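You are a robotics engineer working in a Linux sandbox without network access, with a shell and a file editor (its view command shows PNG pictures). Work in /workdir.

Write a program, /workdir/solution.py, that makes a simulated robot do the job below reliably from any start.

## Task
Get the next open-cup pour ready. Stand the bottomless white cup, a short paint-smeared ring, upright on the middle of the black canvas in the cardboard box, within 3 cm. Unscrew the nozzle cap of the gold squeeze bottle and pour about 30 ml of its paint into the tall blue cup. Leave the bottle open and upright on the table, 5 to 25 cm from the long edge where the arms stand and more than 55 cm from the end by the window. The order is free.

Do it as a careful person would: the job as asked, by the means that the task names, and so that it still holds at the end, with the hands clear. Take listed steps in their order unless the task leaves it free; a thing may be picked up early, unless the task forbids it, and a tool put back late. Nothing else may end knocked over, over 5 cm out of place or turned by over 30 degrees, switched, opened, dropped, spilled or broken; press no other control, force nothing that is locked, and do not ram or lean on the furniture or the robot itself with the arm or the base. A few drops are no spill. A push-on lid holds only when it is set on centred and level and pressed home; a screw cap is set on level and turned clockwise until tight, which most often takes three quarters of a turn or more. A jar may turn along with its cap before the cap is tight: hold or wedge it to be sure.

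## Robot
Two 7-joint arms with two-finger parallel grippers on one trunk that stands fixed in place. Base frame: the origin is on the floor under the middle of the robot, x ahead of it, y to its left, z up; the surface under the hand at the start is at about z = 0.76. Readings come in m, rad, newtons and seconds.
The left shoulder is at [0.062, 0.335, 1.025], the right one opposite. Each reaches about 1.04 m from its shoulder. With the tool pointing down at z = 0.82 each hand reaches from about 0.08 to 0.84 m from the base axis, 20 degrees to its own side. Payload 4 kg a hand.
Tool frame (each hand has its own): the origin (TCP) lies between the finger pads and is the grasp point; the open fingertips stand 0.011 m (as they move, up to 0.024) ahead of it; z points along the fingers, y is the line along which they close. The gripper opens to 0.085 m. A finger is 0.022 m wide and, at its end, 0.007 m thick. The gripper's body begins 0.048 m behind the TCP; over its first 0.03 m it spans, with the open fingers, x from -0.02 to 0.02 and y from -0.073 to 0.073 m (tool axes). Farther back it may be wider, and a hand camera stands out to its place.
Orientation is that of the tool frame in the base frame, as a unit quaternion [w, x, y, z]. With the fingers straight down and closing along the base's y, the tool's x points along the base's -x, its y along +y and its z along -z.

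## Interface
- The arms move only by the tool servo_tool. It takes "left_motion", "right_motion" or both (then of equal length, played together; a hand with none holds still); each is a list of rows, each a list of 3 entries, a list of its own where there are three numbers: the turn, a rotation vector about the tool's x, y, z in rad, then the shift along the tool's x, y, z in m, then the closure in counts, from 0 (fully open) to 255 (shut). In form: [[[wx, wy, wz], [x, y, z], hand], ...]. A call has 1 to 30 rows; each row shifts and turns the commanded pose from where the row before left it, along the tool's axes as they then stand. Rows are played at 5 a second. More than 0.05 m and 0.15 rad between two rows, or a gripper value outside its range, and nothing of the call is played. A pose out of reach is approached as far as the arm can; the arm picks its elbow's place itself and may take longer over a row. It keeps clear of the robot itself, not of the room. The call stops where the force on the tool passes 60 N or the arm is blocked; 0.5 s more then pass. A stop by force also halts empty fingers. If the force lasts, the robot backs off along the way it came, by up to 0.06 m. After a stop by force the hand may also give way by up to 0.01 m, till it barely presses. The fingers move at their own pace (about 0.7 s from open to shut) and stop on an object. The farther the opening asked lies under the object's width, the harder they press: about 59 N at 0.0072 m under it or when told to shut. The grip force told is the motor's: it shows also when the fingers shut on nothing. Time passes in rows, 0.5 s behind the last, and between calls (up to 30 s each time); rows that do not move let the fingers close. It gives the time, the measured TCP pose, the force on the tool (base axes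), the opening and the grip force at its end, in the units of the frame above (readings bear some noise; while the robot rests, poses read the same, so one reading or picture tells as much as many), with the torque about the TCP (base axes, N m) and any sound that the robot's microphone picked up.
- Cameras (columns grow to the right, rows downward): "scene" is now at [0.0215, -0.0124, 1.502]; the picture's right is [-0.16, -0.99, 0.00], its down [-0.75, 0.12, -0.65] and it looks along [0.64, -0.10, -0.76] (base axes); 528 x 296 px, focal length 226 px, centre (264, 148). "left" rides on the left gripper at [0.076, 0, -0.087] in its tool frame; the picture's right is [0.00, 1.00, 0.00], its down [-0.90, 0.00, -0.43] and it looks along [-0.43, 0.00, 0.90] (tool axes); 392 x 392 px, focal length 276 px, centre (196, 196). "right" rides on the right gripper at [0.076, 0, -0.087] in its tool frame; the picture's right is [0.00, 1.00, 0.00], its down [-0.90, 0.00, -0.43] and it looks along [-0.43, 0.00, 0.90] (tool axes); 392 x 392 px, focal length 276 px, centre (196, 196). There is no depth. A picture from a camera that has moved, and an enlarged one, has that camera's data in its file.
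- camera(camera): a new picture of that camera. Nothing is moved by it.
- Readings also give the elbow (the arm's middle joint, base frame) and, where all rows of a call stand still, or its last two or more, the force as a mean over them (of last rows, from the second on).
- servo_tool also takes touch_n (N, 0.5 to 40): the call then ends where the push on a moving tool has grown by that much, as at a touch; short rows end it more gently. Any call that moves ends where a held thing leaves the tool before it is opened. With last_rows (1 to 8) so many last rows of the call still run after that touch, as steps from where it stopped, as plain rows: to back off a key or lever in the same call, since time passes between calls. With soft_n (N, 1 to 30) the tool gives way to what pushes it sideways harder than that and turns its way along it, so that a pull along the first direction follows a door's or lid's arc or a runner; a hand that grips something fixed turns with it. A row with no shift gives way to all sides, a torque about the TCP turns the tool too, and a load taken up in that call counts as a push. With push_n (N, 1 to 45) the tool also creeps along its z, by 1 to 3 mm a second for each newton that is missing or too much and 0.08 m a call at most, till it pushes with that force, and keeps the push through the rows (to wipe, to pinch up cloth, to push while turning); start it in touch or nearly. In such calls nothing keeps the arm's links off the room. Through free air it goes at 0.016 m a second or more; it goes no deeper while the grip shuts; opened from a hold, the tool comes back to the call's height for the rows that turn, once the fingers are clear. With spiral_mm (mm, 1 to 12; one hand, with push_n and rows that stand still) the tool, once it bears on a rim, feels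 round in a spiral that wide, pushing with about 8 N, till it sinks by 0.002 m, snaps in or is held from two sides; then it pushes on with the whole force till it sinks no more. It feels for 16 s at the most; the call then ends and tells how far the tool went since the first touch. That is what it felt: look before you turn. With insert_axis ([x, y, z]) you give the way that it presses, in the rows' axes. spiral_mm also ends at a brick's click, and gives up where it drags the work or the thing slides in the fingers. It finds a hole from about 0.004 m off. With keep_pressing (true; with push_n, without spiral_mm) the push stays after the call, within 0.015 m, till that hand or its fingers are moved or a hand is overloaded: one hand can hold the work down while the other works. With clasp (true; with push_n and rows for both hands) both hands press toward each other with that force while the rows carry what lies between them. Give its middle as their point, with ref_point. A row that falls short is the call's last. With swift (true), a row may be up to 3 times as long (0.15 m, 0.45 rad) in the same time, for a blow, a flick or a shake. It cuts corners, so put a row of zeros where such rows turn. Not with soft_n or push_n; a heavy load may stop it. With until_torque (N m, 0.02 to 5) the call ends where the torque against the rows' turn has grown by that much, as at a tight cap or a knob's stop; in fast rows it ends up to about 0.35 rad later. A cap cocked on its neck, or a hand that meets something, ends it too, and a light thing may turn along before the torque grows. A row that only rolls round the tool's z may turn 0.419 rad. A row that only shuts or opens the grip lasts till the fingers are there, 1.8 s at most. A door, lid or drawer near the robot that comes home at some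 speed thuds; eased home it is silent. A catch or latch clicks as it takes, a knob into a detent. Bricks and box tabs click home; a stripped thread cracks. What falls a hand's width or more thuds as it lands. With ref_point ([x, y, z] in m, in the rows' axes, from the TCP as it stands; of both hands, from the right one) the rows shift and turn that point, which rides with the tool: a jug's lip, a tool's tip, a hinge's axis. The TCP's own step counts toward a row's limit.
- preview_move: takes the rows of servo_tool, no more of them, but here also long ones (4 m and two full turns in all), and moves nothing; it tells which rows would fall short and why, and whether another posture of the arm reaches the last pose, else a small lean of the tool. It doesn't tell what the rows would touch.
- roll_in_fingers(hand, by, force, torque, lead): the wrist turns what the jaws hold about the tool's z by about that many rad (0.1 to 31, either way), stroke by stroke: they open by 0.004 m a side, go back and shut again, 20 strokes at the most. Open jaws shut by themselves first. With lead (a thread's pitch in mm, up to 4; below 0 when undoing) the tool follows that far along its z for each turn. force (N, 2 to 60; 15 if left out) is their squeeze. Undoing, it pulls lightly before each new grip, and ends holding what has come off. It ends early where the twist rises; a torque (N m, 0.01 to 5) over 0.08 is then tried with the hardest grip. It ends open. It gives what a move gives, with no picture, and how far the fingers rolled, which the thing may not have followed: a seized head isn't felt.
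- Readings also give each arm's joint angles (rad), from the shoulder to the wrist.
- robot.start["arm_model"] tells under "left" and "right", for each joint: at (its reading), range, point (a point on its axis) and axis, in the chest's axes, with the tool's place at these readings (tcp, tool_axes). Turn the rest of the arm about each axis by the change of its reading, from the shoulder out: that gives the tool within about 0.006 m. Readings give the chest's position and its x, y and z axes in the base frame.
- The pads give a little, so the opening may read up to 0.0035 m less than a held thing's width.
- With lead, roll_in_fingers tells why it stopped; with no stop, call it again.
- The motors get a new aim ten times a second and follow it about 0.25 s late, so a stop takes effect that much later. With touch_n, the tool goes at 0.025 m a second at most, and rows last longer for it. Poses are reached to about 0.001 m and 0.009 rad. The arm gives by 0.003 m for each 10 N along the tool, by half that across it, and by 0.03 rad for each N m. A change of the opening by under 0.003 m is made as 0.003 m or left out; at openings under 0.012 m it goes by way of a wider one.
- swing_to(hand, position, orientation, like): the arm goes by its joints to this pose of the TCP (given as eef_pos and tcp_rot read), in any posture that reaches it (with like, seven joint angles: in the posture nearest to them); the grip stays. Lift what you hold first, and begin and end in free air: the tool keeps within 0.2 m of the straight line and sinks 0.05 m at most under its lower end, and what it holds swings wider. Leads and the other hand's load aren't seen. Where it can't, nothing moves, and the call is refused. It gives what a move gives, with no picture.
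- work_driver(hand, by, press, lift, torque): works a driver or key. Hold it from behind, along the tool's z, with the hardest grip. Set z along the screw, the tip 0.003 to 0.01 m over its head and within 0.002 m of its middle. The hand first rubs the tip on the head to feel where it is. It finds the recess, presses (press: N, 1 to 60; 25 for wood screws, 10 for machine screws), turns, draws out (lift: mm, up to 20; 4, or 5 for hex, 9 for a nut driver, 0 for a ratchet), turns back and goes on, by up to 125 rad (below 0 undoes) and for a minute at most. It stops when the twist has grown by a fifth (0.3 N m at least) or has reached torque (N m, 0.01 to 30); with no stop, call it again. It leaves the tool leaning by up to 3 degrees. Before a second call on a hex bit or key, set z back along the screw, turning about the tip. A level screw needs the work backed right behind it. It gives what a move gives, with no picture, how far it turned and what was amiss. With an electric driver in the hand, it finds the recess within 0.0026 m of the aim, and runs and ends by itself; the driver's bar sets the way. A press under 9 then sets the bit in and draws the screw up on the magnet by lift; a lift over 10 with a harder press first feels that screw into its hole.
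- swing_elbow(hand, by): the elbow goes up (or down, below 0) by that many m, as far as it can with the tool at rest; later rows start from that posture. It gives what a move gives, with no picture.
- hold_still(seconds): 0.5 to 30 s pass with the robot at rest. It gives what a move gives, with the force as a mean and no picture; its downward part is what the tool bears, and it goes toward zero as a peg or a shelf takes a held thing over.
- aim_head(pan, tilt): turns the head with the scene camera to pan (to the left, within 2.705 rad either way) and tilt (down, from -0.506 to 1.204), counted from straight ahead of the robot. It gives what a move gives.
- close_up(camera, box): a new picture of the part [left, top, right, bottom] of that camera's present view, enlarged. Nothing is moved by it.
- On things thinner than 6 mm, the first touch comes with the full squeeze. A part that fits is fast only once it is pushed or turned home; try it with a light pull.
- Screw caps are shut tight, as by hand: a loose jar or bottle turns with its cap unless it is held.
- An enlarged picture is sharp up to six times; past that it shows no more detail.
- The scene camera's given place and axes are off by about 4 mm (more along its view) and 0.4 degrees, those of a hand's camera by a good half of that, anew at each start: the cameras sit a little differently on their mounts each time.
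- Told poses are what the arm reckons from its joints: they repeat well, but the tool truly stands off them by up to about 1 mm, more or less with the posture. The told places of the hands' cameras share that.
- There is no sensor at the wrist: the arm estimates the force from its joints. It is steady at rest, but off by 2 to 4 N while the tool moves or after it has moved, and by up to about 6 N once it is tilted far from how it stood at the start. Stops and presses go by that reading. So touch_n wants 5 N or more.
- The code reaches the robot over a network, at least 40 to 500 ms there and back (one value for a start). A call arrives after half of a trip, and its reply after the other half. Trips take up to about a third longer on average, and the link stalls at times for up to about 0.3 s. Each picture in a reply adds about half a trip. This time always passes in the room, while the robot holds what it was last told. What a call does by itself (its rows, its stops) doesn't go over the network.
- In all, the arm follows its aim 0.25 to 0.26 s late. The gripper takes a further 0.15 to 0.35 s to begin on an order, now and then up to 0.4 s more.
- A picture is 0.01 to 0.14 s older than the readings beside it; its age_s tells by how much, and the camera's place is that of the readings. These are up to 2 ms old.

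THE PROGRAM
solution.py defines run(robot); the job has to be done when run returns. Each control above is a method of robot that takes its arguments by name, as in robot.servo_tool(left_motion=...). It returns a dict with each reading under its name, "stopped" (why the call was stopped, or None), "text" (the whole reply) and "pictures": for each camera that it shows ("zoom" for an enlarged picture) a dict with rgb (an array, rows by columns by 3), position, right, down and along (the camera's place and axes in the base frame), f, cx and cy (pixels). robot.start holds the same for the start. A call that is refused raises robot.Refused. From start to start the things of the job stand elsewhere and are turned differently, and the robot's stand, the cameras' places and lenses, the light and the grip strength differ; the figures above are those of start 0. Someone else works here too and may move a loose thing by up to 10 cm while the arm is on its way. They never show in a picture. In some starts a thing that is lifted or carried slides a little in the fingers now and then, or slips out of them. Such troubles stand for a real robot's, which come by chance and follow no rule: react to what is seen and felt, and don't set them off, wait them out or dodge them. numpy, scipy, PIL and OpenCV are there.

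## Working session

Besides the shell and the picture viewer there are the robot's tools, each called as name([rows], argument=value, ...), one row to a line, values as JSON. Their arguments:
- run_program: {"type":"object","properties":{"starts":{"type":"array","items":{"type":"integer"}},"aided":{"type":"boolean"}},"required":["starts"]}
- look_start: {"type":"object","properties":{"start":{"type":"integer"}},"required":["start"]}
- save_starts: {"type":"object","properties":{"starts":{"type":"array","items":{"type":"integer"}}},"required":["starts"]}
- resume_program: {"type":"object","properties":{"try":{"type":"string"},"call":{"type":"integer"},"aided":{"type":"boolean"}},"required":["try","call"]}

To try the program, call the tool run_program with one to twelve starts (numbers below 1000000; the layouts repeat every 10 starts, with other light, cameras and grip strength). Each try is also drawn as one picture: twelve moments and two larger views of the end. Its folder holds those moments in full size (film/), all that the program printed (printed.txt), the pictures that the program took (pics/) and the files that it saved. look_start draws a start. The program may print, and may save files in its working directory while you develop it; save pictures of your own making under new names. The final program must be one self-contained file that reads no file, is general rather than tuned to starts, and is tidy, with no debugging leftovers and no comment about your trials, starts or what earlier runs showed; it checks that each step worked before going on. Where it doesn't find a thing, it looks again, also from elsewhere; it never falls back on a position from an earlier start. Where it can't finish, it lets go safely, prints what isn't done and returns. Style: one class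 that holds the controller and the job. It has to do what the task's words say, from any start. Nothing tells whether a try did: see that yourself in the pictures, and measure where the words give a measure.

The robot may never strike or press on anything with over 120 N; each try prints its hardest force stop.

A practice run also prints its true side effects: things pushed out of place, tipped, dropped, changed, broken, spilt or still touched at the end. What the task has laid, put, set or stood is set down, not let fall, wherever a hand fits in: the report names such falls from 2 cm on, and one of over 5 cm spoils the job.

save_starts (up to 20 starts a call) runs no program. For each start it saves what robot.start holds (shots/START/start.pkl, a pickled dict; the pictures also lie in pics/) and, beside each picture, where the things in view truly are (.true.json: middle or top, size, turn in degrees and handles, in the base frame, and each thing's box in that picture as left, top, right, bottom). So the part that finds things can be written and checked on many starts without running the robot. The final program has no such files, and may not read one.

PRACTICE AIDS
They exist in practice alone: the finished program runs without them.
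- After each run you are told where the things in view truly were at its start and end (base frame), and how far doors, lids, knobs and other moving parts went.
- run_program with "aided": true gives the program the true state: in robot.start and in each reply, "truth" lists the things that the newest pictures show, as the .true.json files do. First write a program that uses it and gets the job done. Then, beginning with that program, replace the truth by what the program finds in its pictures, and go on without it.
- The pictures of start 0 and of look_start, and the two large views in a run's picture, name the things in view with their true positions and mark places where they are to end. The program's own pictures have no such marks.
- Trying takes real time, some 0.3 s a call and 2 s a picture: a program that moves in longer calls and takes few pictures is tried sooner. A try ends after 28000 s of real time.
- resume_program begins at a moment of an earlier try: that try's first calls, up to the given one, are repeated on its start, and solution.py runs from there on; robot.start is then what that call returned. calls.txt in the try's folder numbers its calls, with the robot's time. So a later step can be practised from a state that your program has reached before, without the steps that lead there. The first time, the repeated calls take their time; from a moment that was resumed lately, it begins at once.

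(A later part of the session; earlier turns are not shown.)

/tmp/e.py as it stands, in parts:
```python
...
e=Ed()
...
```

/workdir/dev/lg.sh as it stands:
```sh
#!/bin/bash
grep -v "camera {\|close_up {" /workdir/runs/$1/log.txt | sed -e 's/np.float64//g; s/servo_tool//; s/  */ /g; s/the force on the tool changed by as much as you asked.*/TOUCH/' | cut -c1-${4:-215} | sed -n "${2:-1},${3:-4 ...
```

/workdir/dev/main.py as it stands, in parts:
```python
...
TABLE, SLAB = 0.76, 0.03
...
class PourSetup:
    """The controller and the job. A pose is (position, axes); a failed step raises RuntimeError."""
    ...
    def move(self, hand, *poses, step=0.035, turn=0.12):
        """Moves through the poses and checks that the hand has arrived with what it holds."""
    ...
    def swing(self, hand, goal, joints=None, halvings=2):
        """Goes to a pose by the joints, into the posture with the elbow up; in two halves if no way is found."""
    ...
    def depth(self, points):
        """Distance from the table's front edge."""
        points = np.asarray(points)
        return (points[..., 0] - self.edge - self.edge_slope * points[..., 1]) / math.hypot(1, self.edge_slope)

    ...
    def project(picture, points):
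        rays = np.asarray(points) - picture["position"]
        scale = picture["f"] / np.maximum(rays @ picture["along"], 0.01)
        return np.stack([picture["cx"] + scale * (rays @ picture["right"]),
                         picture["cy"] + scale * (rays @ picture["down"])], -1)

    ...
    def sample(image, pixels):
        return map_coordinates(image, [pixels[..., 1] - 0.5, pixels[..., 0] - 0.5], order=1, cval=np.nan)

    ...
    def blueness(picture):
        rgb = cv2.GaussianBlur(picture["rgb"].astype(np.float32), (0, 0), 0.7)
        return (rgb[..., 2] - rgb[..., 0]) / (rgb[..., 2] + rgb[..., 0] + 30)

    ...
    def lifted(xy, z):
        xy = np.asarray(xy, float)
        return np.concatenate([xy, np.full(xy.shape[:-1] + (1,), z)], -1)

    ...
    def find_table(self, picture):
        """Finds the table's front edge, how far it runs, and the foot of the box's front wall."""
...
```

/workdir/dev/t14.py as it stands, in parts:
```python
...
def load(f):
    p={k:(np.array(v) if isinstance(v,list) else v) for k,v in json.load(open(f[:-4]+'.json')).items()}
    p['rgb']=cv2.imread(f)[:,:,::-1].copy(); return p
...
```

```bash
cd /workdir/dev; echo 225; ./lg.sh 024_start225 1 400 220 | awk '/pick right/{n++} n==2' | head -42; echo 226;  ./lg.sh 024_start226 1 400 220 | awk '/pick right/{n++} n>=1' | grep -v "nozzle\|spot" | head -52
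```

```text
225
 pick right bottle z [ 0.3584 -0. -0.9336] x [-0.9336 0. -0.3584] room 0.01684617857988048
101 194.9 pick>pick>swing swing_to right [0.4295, -0.4985, 1.0998] q [-0.86 0.01 -0.28 1.75 -0.22 1.09 -2.49] el 1.4459 F [0.3, -0.3, 0.1] op 0.0603 0.0 
102 195.7 pick>pick>grip right [0.4296, -0.4983, 1.0999] q [-0.86 0.01 -0.28 1.75 -0.22 1.09 -2.49] el 1.4459 F [0.3, -0.5, 0.1] op 0.0603 0.1 
103 196.9 pick>pick>move right [0.4295, -0.4984, 1.0408] q [-0.85 0.05 -0.28 1.9 -0.23 0.9 -2.46] el 1.4451 F [-0.8, 0.3, 1.3] op 0.0603 0.1 
 spot bottle [ 0.4725 -0.4939] [0.78] err [-0.4624 2.1467] true [ 0.473 -0.496 0.839]
105 198.1 pick>pick>move right [0.4449, -0.4937, 0.9938] q [-0.81 0.13 -0.29 1.98 -0.22 0.72 -2.48] el 1.442 F [-0.5, -0.7, 0.2] op 0.0603 0.0 
 spot bottle [ 0.4732 -0.4935] [0.78] err [0.1992 2.5255] true [ 0.473 -0.496 0.839]
107 199.1 pick>reach_for>move right [0.4462, -0.4937, 0.9939] q [-0.8 0.13 -0.29 1.98 -0.22 0.72 -2.48] el 1.442 F [-0.6, -1.0, 0.6] op 0.0603 0.0 
108 202.5 pick>pick>reach_for right [0.4708, -0.4933, 0.9277] q [-0.72 0.28 -0.27 2.04 -0.18 0.5 -2.52] el 1.4288 F [1.3, 0.4, 1.2] op 0.0603 0.0 
109 204.1 reach_for>take>grip right [0.4708, -0.4933, 0.9278] q [-0.72 0.28 -0.27 2.04 -0.18 0.5 -2.52] el 1.4291 F [1.3, 0.2, 1.4] op 0.0363 64.7 
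110 205.0 reach_for>take>grip right [0.4708, -0.4933, 0.9278] q [-0.72 0.28 -0.27 2.04 -0.18 0.5 -2.52] el 1.4291 F [1.2, 0.2, 1.5] op 0.0363 64.3 
 MOVED gold paint bottle [0.473, -0.495, 0.839] -> [0.473, -0.495, 0.881] tilt 0
 MOVED gold paint bottle nozzle cap [0.473, -0.495, 0.929] -> [0.473, -0.495, 0.97] tilt 0
111 206.6 pick>pick>move right [0.471, -0.4939, 0.9695] q [-0.75 0.22 -0.3 1.96 -0.16 0.65 -2.56] el 1.436 F [-0.1, 0.5, -1.7] op 0.0363 64.4 
 MOVED gold paint bottle [0.473, -0.495, 0.881] -> [0.431, -0.495, 1.032] tilt 0
 MOVED gold paint bottle nozzle cap [0.473, -0.495, 0.97] -> [0.43, -0.495, 1.121] tilt 0
112 208.4 pick>pick>move right [0.4275, -0.4941, 1.1202] q [-0.81 -0.01 -0.23 1.7 -0.22 1.15 -2.51] el 1.446 F [-0.5, 0.5, -0.5] op 0.0363 64.6 
 spot cup [ 0.3582 -0.1095] [0.9] err [-0.8181 0.5287] true [ 0.359 -0.11 0.815]
 MOVED gold paint bottle [0.431, -0.495, 1.031] -> [0.313, 0.254, 1.032] tilt 0
 MOVED gold paint bottle nozzle cap [0.43, -0.495, 1.121] -> [0.314, 0.253, 1.122] tilt 0
114 214.6 fetch>put_aside>move right [0.315, 0.2505, 1.1219] q [ 0.73 0.8 -0.92 0.69 0.37 1.57 -2.38] el 1.3231 F [0.0, -0.8, 1.1] op 0.0363 64.4 
 MOVED gold paint bottle [0.313, 0.254, 1.032] -> [0.315, 0.251, 0.875] tilt 0
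 MOVED gold paint bottle nozzle cap [0.314, 0.253, 1.122] -> [0.315, 0.251, 0.964] tilt 0
115 216.8 put_aside>set_down>move right [0.316, 0.2498, 0.9643] q [ 0.6 0.87 -0.9 1.14 0.41 1.12 -2.4 ] el 1.3009 F [1.2, -1.8, -0.2] op 0.0363 64.7 
 MOVED gold paint bottle [0.315, 0.251, 0.875] -> [0.315, 0.252, 0.839] tilt 0
 MOVED gold paint bottle nozzle cap [0.315, 0.251, 0.964] -> [0.315, 0.252, 0.929] tilt 0
116 219.8 fetch>put_aside>set_down right [0.3165, 0.2507, 0.9289] q [ 0.61 0.9 -0.87 1.2 0.41 1.04 -2.4 ] el 1.291 F [0.8, -1.9, 2.4] op 0.0363 64.7 stopped in row 11 (right hand): the force on the tool changed by as muc
117 221.2 put_aside>release>grip right [0.3165, 0.2507, 0.9289] q [ 0.61 0.9 -0.87 1.2 0.41 1.04 -2.4 ] el 1.291 F [0.8, -1.7, 2.0] op 0.0603 0.0 
118 223.0 fetch>put_aside>move right [0.316, 0.2497, 1.1197] q [ 0.74 0.79 -0.88 0.69 0.34 1.57 -2.37] el 1.3249 F [0.2, -0.9, 0.0] op 0.0603 0.0 
119 238.2 let_go>park>swing swing_to right [0.4198, -0.4805, 1.1502] q [-1.12 0.69 -0.1 1.57 2.09 -2.04 -0.78] el 1.3501 F [3.8, -1.2, 2.6] op 0.0603 0.0 
 spot bottle [0.3191 0.2544] [0.75, 0.17, 0.23, 0.14] err [3.0968 2.3726] true [0.316 0.252 0.839]
 spot bottle [0.3169 0.2529] [0.78] err [0.8599 0.8968] true [0.316 0.252 0.839]
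 spot cup [ 0.3587 -0.1093] [0.93] err [-0.3179 0.7196] true [ 0.359 -0.11 0.815]
 approach bottle (array([0.3169, 0.2529]), 80)
123 240.2 open_bottle>hold_bottle>grip right [0.42, -0.4801, 1.1503] q [-1.11 0.69 -0.1 1.57 2.09 -2.04 -0.78] el 1.3501 F [3.7, -1.1, 2.6] op 0.0753 0.0 
124 245.8 open_bottle>hold_bottle>move right [0.3406, -0.0753, 1.117] q [-1.12 0.95 -1.48 2.53 1.34 -0.54 -0.09] el 1.2759 F [3.8, -1.0, 2.1] op 0.0753 0.0 
125 247.5 hold_bottle>move>raise_elbow swing_elbow right [0.3404, -0.0753, 1.1178] q [-1.05 0.66 -1.18 2.53 1.48 -0.92 -0.22] el 1.36 F [3.2, -1.7, 1.7] op 0.0753 0.0 
126 249.4 open_bottle>hold_bottle>move right [0.3401, -0.065, 1.1142] q [-1.06 0.96 -1.48 2.53 1.25 -0.54 0.01] el 1.2701 F [3.1, -1.2, 2.0] op 0.0753 0.1 
TROUBLE the right hand did not get where it should (it fell short)
130 250.7 park>lift_clear>move right [0.3403, -0.065, 1.1203] q [-1.08 0.96 -1.51 2.53 1.26 -0.52 -0.03] el 1.2732 F [2.4, -1.8, 1.8] op 0.0753 0.1 
131 255.9 park>swing swing_to right [0.42, -0.4798, 1.15] q [-1.11 0.69 -0.1 1.57 2.09 -2.05 -0.77] el 1.349 F [2.5, -1.1, 1.5] op 0.0753 0.0 
 spot bottle [0.3188 0.254 ] [0.75, 0.2, 0.24, 0.17] err [2.7505 2.0179] true [0.316 0.252 0.839]
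226
 pick right bottle z [ 0.3584 -0. -0.9336] x [-0.9336 0. -0.3584] room 0.047778085886310495
34 105.8 pick>pick>swing swing_to right [0.2988, -0.1701, 1.1006] q [ 0.88 -0.26 -0.01 1.96 0.3 1.21 2.18] el 1.4321 F [1.5, -0.1, 1.3] op 0.0851 0.1 
35 107.2 pick>pick>grip right [0.2988, -0.1701, 1.1005] q [ 0.87 -0.26 -0.01 1.96 0.3 1.21 2.18] el 1.4321 F [1.4, -0.2, 1.3] op 0.0605 0.2 
36 108.3 pick>pick>move right [0.2987, -0.1705, 1.0401] q [ 0.86 -0.22 -0.02 2.13 0.33 1.01 2.11] el 1.436 F [0.5, 0.5, 1.8] op 0.0605 0.0 
38 109.7 pick>pick>move right [0.3098, -0.1661, 0.9941] q [ 0.84 -0.13 -0.02 2.23 0.37 0.83 2.06] el 1.442 F [0.5, -0.9, 1.1] op 0.0605 0.1 
40 110.8 pick>reach_for>move right [0.3105, -0.1648, 0.9937] q [ 0.84 -0.13 -0.02 2.24 0.38 0.83 2.04] el 1.442 F [-0.1, -1.4, 0.9] op 0.0605 0.0 
41 114.3 pick>pick>reach_for right [0.3343, -0.1663, 0.9274] q [0.79 0.04 0.02 2.35 0.5 0.55 1.96] el 1.445 F [1.5, -0.3, 1.9] op 0.0605 0.0 
42 115.8 reach_for>take>grip right [0.3348, -0.1657, 0.9279] q [0.79 0.04 0.02 2.35 0.5 0.55 1.96] el 1.4449 F [0.6, -0.7, 2.6] op 0.0364 59.5 
43 116.6 reach_for>take>grip right [0.3349, -0.1657, 0.9279] q [0.79 0.04 0.02 2.35 0.5 0.55 1.96] el 1.4449 F [0.6, -0.8, 2.7] op 0.0364 59.6 
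44 118.5 pick>pick>move right [0.3354, -0.1649, 0.9692] q [ 0.79 -0.05 0.01 2.26 0.4 0.7 2.09] el 1.4449 F [-1.0, 0.3, 0.4] op 0.0245 0.1 stopped in row 5 (right hand): the held thing left the tool; the commanded pose is
TROUBLE the bottle slipped out of the fingers
48 120.8 park>grip right [0.3353, -0.1649, 0.9692] q [ 0.79 -0.05 0.01 2.26 0.4 0.7 2.09] el 1.4449 F [-1.1, 0.2, 0.4] op 0.0745 0.0 
49 122.4 park>lift_clear>move right [0.3348, -0.1655, 1.1205] q [ 0.8 -0.2 0.02 1.86 0.27 1.22 2.3 ] el 1.4371 F [0.4, 1.3, 0.4] op 0.0745 0.1 
50 132.7 park>swing swing_to right [0.4199, -0.4797, 1.1494] q [-1.09 0.69 -0.07 1.57 2.08 -2.06 -0.77] el 1.3501 F [0.2, 0.4, -0.9] op 0.0745 0.1 
 pick right bottle z [ 0.3368 -0.1226 -0.9336] x [-0.8773 0.3193 -0.3584] room 0.0688529109545769
53 146.8 pick>pick>swing swing_to right [0.3022, -0.1548, 1.0998] q [ 0.93 -0.13 -0.05 1.87 0.36 1.32 1.74] el 1.442 F [1.0, 1.4, 0.0] op 0.0745 0.0 
54 148.1 pick>pick>grip right [0.3022, -0.1548, 1.0998] q [ 0.93 -0.13 -0.05 1.87 0.36 1.32 1.74] el 1.442 F [1.0, 1.5, 0.1] op 0.0605 0.0 
55 149.2 pick>pick>move right [0.3019, -0.155, 1.0411] q [ 0.92 -0.09 -0.07 2.03 0.39 1.15 1.65] el 1.4443 F [0.1, -1.4, 0.8] op 0.0605 0.1 
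57 150.5 pick>pick>move right [0.3122, -0.1541, 0.9929] q [ 0.9 -0.02 -0.06 2.14 0.44 0.97 1.59] el 1.445 F [-0.2, -0.4, 1.8] op 0.0605 0.2 
59 151.6 pick>reach_for>move right [0.3131, -0.154, 0.9941] q [ 0.9 -0.02 -0.05 2.13 0.43 0.97 1.61] el 1.445 F [0.3, -0.5, 1.1] op 0.0605 0.0 
60 155.1 pick>pick>reach_for right [0.3363, -0.1638, 0.9289] q [ 0.85 0.11 -0.02 2.25 0.53 0.71 1.53] el 1.443 F [-0.5, -0.3, 1.4] op 0.0605 0.1 
61 156.6 reach_for>take>grip right [0.3364, -0.1636, 0.9289] q [ 0.85 0.12 -0.02 2.25 0.54 0.72 1.52] el 1.443 F [-0.8, -0.5, 0.6] op 0.0364 59.8 
62 157.4 reach_for>take>grip right [0.3364, -0.1636, 0.9289] q [ 0.85 0.12 -0.02 2.25 0.54 0.72 1.52] el 1.443 F [-0.8, -0.6, 0.7] op 0.0364 60.1 
 MOVED gold paint bottle [0.342, -0.166, 0.839] -> [0.342, -0.165, 0.879] tilt 0
63 158.9 pick>pick>move right [0.3368, -0.1636, 0.9683] q [ 0.83 0.04 -0.03 2.18 0.46 0.85 1.63] el 1.4448 F [-0.1, -0.7, -1.8] op 0.0364 59.9 
 MOVED gold paint bottle [0.342, -0.165, 0.879] -> [0.276, -0.26, 0.786] tilt 90
64 160.5 pick>pick>move right [0.3002, -0.1493, 1.1058] q [ 0.97 -0.13 -0.03 1.85 0.36 1.34 1.72] el 1.4421 F [0.2, -0.3, 0.4] op 0.0234 0.0 stopped in row 5 (right hand): the held thing left the tool; the commanded pose
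 SOUND heard: thud, thud
TROUBLE the bottle slipped out of the fingers
68 162.9 park>grip right [0.3002, -0.1493, 1.1057] q [ 0.97 -0.13 -0.03 1.85 0.36 1.35 1.72] el 1.442 F [0.2, -0.4, 0.4] op 0.0745 0.0 
69 163.8 park>lift_clear>move right [0.3001, -0.1495, 1.1202] q [ 0.97 -0.13 -0.03 1.81 0.36 1.39 1.74] el 1.4419 F [0.2, -0.3, -1.0] op 0.0745 0.1 
70 175.6 park>swing swing_to right [0.4201, -0.4795, 1.1498] q [-1.1 0.69 -0.08 1.58 2.08 -2.05 -0.77] el 1.3509 F [0.5, 1.4, -0.4] op 0.0745 0.1 
SHOVED
 table True 0.229 0.01 [-0.86 0.53] 0.30400000000000016
75 178.5 get_ready>survey>aim_head aim_head {'pan': 0.4, 'tilt': 0.92}
77 180.6 get_ready>survey>aim_head aim_head {'pan': -0.4, 'tilt': 0.92}
79 182.5 get_ready>survey>aim_head aim_head {'pan': 0.0, 'tilt': 0.92}
TROUBLE the bottle was not found
 table True 0.229 0.01 [-0.86 0.53] 0.30400000000000016
89 186.8 get_ready>survey>aim_head aim_head {'pan': 0.4, 'tilt': 0.92}
91 189.0 get_ready>survey>aim_head aim_head {'pan': -0.4, 'tilt': 0.92}
93 190.8 get_ready>survey>aim_head aim_head {'pan': 0.0, 'tilt': 0.92}
TROUBLE the bottle was not found
 table True 0.229 0.01 [-0.86 0.53] 0.30400000000000016
103 195.3 get_ready>survey>aim_head aim_head {'pan': 0.4, 'tilt': 0.92}
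105 197.4 get_ready>survey>aim_head aim_head {'pan': -0.4, 'tilt': 0.92}
107 199.2 get_ready>survey>aim_head aim_head {'pan': 0.0, 'tilt': 0.92}
TROUBLE the bottle was not found
 table True 0.229 0.01 [-0.86 0.53] 0.30400000000000016
117 203.6 get_ready>survey>aim_head aim_head {'pan': 0.4, 'tilt': 0.92}
119 205.7 get_ready>survey>aim_head aim_head {'pan': -0.4, 'tilt': 0.92}
121 207.6 get_ready>survey>aim_head aim_head {'pan': 0.0, 'tilt': 0.92}
```

```bash
cd /workdir/dev; echo 224; ./lg.sh 024_start224 1 400 220 | grep -m1 -B5 TROUBLE;  grep "table" ../runs/024_start224/log.txt; echo 223; ./lg.sh 024_start223 1 400 220 | grep -m1 -B8 TROUBLE
```

```text
224
110 235.4 hold_bottle>park>swing swing_to left [0.3798, 0.4604, 1.15] q [-0.99 0.33 0.03 1.55 2.39 -1.89 -0.9 ] el 1.423 F [0.4, -1.2, -3.3] op 0.0853 0.0 
 spot bottle [ 0.581 -0.3294] [0.72, 0.19, 0.34] err [ 3.9838 -7.3537] true [ 0.577 -0.322 0.839]
 spot bottle [ 0.5782 -0.3275] [0.78, 0.36] err [ 1.1544 -5.4677] true [ 0.577 -0.322 0.839]
 spot cup [ 0.3822 -0.017 ] [0.93] err [ 2.1819 -4.0474] true [ 0.38 -0.013 0.815]
 spot bottle [ 0.5819 -0.3297] [0.72, 0.0] err [ 4.8638 -7.6647] true [ 0.577 -0.322 0.839]
TROUBLE there is no room to take the bottle
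    table True 0.334 0.01 [-0.9   0.48] 0.28900000000000015
    table True 0.334 0.01 [-0.9   0.48] 0.28300000000000014
223
 pick left ring z [ 0.4777 -0.5693 -0.6691] x [ 0.4301 -0.5126 0.7431] room 0.051531072683359325
84 185.2 pick>pick>swing swing_to left [0.3896, 0.418, 1.0997] q [-0.95 0.09 0.02 1.93 2.34 -1.46 -1.05] el 1.4438 F [1.0, 1.1, 1.4] op 0.0853 0.0 
85 186.0 pick>pick>grip left [0.3896, 0.418, 1.0999] q [-0.95 0.09 0.02 1.93 2.34 -1.46 -1.05] el 1.4441 F [0.9, 1.0, 1.3] op 0.0853 0.0 
86 188.0 pick>pick>move left [0.3894, 0.4172, 0.867] q [-0.97 0.58 0. 2.27 2.06 -0.95 -0.35] el 1.3759 F [2.4, 0.4, 0.7] op 0.0853 0.3 
 spot ring [0.4384 0.3462] [1.01] err [ 0.4164 -0.7754] true [0.438 0.347 0.779]
 MOVED bottomless plastic cup [0.438, 0.347, 0.779] -> [0.459, 0.291, 0.78] tilt 0
88 189.1 pick>pick>move left [0.402, 0.3901, 0.8331] q [-0.92 0.68 -0.05 2.33 1.89 -0.84 -0.2 ] el 1.3509 F [1.7, 0.4, 0.9] op 0.0853 0.1 
 spot ring None [0.16] err None true [0.46 0.289 0.779]
TROUBLE the ring is no longer where it was
```

```bash
cd /workdir/dev; ./e <<'E'
e.rep('''            cost = 0.03 * np.linalg.norm(xy - position[:2]) + 0.06 * abs(self.depth(xy) - 0.15)
''','''            cost = 0.07 * (np.linalg.norm(xy - position[:2]) + abs(self.depth(xy) - 0.15))
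''')
e.rep('''        self.move("right", (self.lifted(aloft[0][:2], 1.1), aloft[1]), aloft)
''','''        self.swing("right", (self.lifted(aloft[0][:2], 1.1), aloft[1]))
        self.move("right", aloft)
''')
E
cat > t18.py <<'P'
import pickle,glob,sys,cv2
from main import *
np.set_printoptions(precision=3,suppress=True,linewidth=220)
class R: start=None
for d in sys.argv[1:]:
    for f in sorted(glob.glob(d+'/p*.pkl'))[:3]:
        D=pickle.load(open(f,'rb'))
        if 'get_ready' in D['who'] and D['cam']=='scene' and not D['zoom'] and 'survey' not in D['who']:
            p=D['pic']; p['rgb']=cv2.imdecode(p['rgb'],1)[:,:,::-1].copy(); j=PourSetup(R); j.find_table(p)
            ys=np.arange(-1.4,0.8,0.01); depths=np.arange(0.25,0.33,0.006)
            pts=j.lifted(np.stack(np.broadcast_arrays(j.edge+j.edge_slope*ys+np.r_[0.1,depths][:,None],ys),-1),TABLE)
            t=j.sample(-j.blueness(p),j.project(p,pts)); base=np.nanmedian(t[0]); t=t[1:]
            sel=(t[-1]>base+0.08)
            te=D['truth']['table front edge']['top'][0]-0.125 if 'table front edge' in D['truth'] and 'top' in D['truth']['table front edge'] else None
            print(d[-12:],'edge %.3f slope %.2f wall %.3f'%(j.edge,j.edge_slope,j.wall),te,(t>base+0.08).sum(1),np.median(t[:,sel],1)-base)
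            break
P
python t18.py ../runs/024* ../runs/023* ../runs/019*
```

```text
024_start221 edge 0.274 slope -0.00 wall 0.301 0.28 [  8   8   7   6   4   3   4   9  31  62 116 122 120 116] [0.015 0.015 0.016 0.016 0.016 0.017 0.019 0.022 0.037 0.075 0.149 0.209 0.222 0.214]
024_start223 edge 0.286 slope -0.00 wall 0.304 0.28 [  0   0   0   0   0   0   1   2   4  37  65 117 116 115] [0.005 0.006 0.006 0.006 0.006 0.007 0.006 0.008 0.014 0.035 0.082 0.132 0.198 0.214]
024_start224 edge 0.334 slope 0.01 wall 0.289 0.33 [  0   0   0   0   0  25  33  48  72 104 117 112 104 105] [0.003 0.003 0.003 0.003 0.005 0.01  0.011 0.029 0.09  0.133 0.152 0.173 0.194 0.196]
024_start225 edge 0.226 slope -0.00 wall 0.304 0.22999999999999998 [ 9  9  8  7  5  5  6  9 14 43 71 80 80 80] [0.01  0.01  0.012 0.012 0.012 0.013 0.014 0.017 0.026 0.072 0.135 0.177 0.205 0.21 ]
024_start226 edge 0.229 slope 0.01 wall 0.304 0.22999999999999998 [ 0  0  0  0  0  0  2  3 13 46 76 83 84 85] [0.007 0.008 0.009 0.009 0.009 0.01  0.01  0.015 0.026 0.07  0.125 0.164 0.208 0.207]
024_start227 edge 0.277 slope -0.00 wall 0.301 0.28 [  7   7   7   7   7   7   7  12  35  59 101 117 115 112] [0.018 0.019 0.02  0.021 0.021 0.022 0.025 0.028 0.034 0.071 0.129 0.212 0.226 0.215]
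024_start229 edge 0.229 slope -0.00 wall 0.304 0.22999999999999998 [ 0  0  0  0  0  0  1  2 20 43 64 73 73 73] [  nan   nan   nan   nan   nan   nan 0.013 0.016 0.033 0.105 0.158 0.182 0.202 0.196]
023_start210 edge 0.274 slope -0.01 wall 0.301 0.28 [  6   3   2   3   2   3   3   4  23  52  80 110 110 110] [0.01  0.011 0.012 0.011 0.011 0.014 0.016 0.019 0.033 0.067 0.115 0.159 0.204 0.218]
023_start214 edge 0.337 slope -0.00 wall 0.292 0.33 [  0   0   0   0   0   0  31  51  73  99 113 112 106 108] [0.005 0.007 0.008 0.008 0.008 0.014 0.022 0.052 0.112 0.157 0.148 0.176 0.191 0.199]
023_start215 edge 0.229 slope -0.00 wall 0.301 0.22999999999999998 [ 9  9  9  8  8  6  4  5 23 52 75 88 85 85] [0.013 0.014 0.015 0.016 0.017 0.019 0.02  0.023 0.039 0.084 0.134 0.173 0.206 0.212]
023_start216 edge 0.217 slope -0.00 wall 0.301 0.22999999999999998 [ 0  0  0  0  0  0  1  2 33 55 84 84 82 83] [0.007 0.008 0.008 0.009 0.01  0.01  0.011 0.014 0.042 0.105 0.141 0.181 0.206 0.207]
023_start217 edge 0.277 slope -0.01 wall 0.304 0.28 [  7   7   7   7   7   7   9  11  21  47  72  85 110 113] [0.008 0.008 0.009 0.01  0.01  0.011 0.01  0.012 0.019 0.038 0.092 0.151 0.175 0.222]
023_start218 edge 0.229 slope -0.00 wall 0.304 0.22999999999999998 [ 1  0  0  0  0  0  0  1 21 44 67 79 80 80] [0.021 0.021 0.021 0.021 0.021 0.021 0.022 0.025 0.035 0.082 0.152 0.19  0.203 0.211]
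/019_start50 edge 0.277 slope -0.00 wall 0.301 0.28 [  6   3   3   3   3   3   4   3  35  58 104 112 111 112] [0.008 0.008 0.009 0.01  0.011 0.012 0.013 0.016 0.036 0.077 0.125 0.193 0.219 0.22 ]
/019_start52 edge 0.274 slope -0.00 wall 0.301 0.28 [  7   8   8   7   7   5   4   1  18  46  71  83 114 115] [0.011 0.012 0.012 0.012 0.012 0.013 0.013 0.015 0.026 0.06  0.103 0.146 0.193 0.226]
/019_start85 edge 0.223 slope 0.01 wall 0.307 0.22999999999999998 [10  9  8  8  5  3  5  5 19 35 63 80 81 81] [0.011 0.012 0.013 0.013 0.013 0.012 0.013 0.014 0.021 0.054 0.112 0.168 0.196 0.204]
/019_start87 edge 0.289 slope -0.00 wall 0.301 0.28 [  7   7   7   7   7   7   8  10  26  61  78 112 111 112] [0.012 0.012 0.013 0.014 0.013 0.014 0.014 0.017 0.031 0.066 0.12  0.163 0.223 0.221]
/019_start92 edge 0.274 slope -0.00 wall 0.307 0.28 [  7   7   7   7   7   6   3   3   8  33  61  78  88 113] [  nan   nan   nan   nan   nan   nan   nan   nan   nan   nan   nan   nan   nan 0.231]
/019_start93 edge 0.271 slope -0.00 wall 0.304 0.28 [  0   0   0   0   0   0   1   1  16  45  77  86 109 110] [0.015 0.016 0.016 0.017 0.017 0.017 0.018 0.02  0.032 0.061 0.107 0.15  0.194 0.227]
/019_start94 edge 0.325 slope -0.00 wall 0.295 0.33 [  0   0   0   0   0   0   1  11  49  92 112 110 110 109] [0.006 0.006 0.005 0.005 0.005 0.006 0.009 0.027 0.068 0.115 0.156 0.174 0.194 0.2  ]
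/019_start95 edge 0.232 slope -0.00 wall 0.301 0.22999999999999998 [10  9  8  8  6  6  5  7 19 47 72 83 84 84] [  nan 0.018 0.019 0.019 0.02  0.02  0.022 0.024 0.037 0.073 0.147 0.184 0.216 0.216]
/019_start96 edge 0.223 slope -0.00 wall 0.304 0.22999999999999998 [ 0  0  0  0  0  0  2  2 12 41 72 82 83 84] [0.012 0.012 0.013 0.013 0.014 0.015 0.015 0.018 0.023 0.054 0.13  0.17  0.198 0.207]
/019_start97 edge 0.280 slope -0.00 wall 0.301 0.28 [  6   6   6   6   6   6   6   9  28  59  91 117 113 112] [0.01  0.011 0.012 0.012 0.011 0.01  0.011 0.015 0.02  0.061 0.11  0.206 0.221 0.209]
/019_start98 edge 0.226 slope 0.01 wall 0.304 0.22999999999999998 [ 2  0  0  0  0  0  0  1 14 43 72 86 83 84] [0.007 0.007 0.007 0.008 0.009 0.009 0.011 0.015 0.025 0.075 0.124 0.165 0.191 0.204]
/019_start99 edge 0.223 slope 0.01 wall 0.304 0.22999999999999998 [ 0  0  0  0  0  0  0  1 11 45 67 71 72 73] [0.009 0.011 0.012 0.012 0.013 0.014 0.015 0.017 0.025 0.085 0.139 0.173 0.204 0.204]
```

```bash
cd /workdir/dev; ls; cat final.sh; cat build.sh; wc -l main.py
```

```text
base.py
build.sh
e
ed.py
final.sh
fl.sh
flowfit.py
kin.py
lg.sh
ls.py
main.py
main_v1.py
main_v2.py
main_v3.py
main_v4.py
main_v5.py
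main_v6.py
main_v7.py
mont.py
ov.py
see.py
show.py
solution_v7_ok.py
t1.py
t10.py
t11.py
t12.py
t13.py
t14.py
t15.py
t16.py
t17.py
t18.py
t2.py
t3.py
t4.py
t5.py
t6.py
t7.py
t8.py
t9.py
vis0.py
wrap.py
#!/bin/bash
cd /workdir/dev; grep -v '# DEV' main.py > ../solution.py
python - <<'P'
import ast,re
src=open('/workdir/solution.py').read(); t=ast.parse(src)
names=[n.id for n in ast.walk(t) if isinstance(n,ast.Name) and isinstance(n.ctx,ast.Load)]
attrs=[n.attr for n in ast.walk(t) if isinstance(n,ast.Attribute) and isinstance(n.ctx,ast.Load)]
for n in t.body:
    if isinstance(n,ast.Assign):
        for m in ast.walk(n):
            if isinstance(m,ast.Name) and isinstance(m.ctx,ast.Store) and m.id not in names: print('unused const',m.id)
    if isinstance(n,(ast.Import,ast.ImportFrom)):
        for a in n.names:
            if (a.asname or a.name) not in names: print('unused import',a.name)
for f in ast.walk(t):
    if isinstance(f,ast.FunctionDef):
        st={m.id for m in ast.walk(f) if isinstance(m,ast.Name) and isinstance(m.ctx,ast.Store)}|{a.arg for a in f.args.args}
        ld={m.id for m in ast.walk(f) if isinstance(m,ast.Name) and isinstance(m.ctx,ast.Load)}
        u=st-ld-{'_','self'}
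        if u: print('unused in',f.name,u)
        if f.name not in attrs+names and f.name not in('__init__','run'): print('unused method',f.name)
stored={n.attr for n in ast.walk(t) if isinstance(n,ast.Attribute) and isinstance(n.ctx,ast.Store)}
print('unread attrs',stored-set(attrs))
for i,l in enumerate(src.split('\n'),1):
    if len(l)>120: print('long',i,len(l))
    if re.search(r'say\(|last_share|truth|pickle|open\(',l): print('LEFTOVER',i,l)
print(len(src.split('\n')),'lines')
P
#!/bin/bash
cd /workdir/dev; (cat main.py wrap.py; echo "MODE = '$1'") > ../solution.py; python -c "import ast;ast.parse(open('../solution.py').read())"
1144 main.py
```

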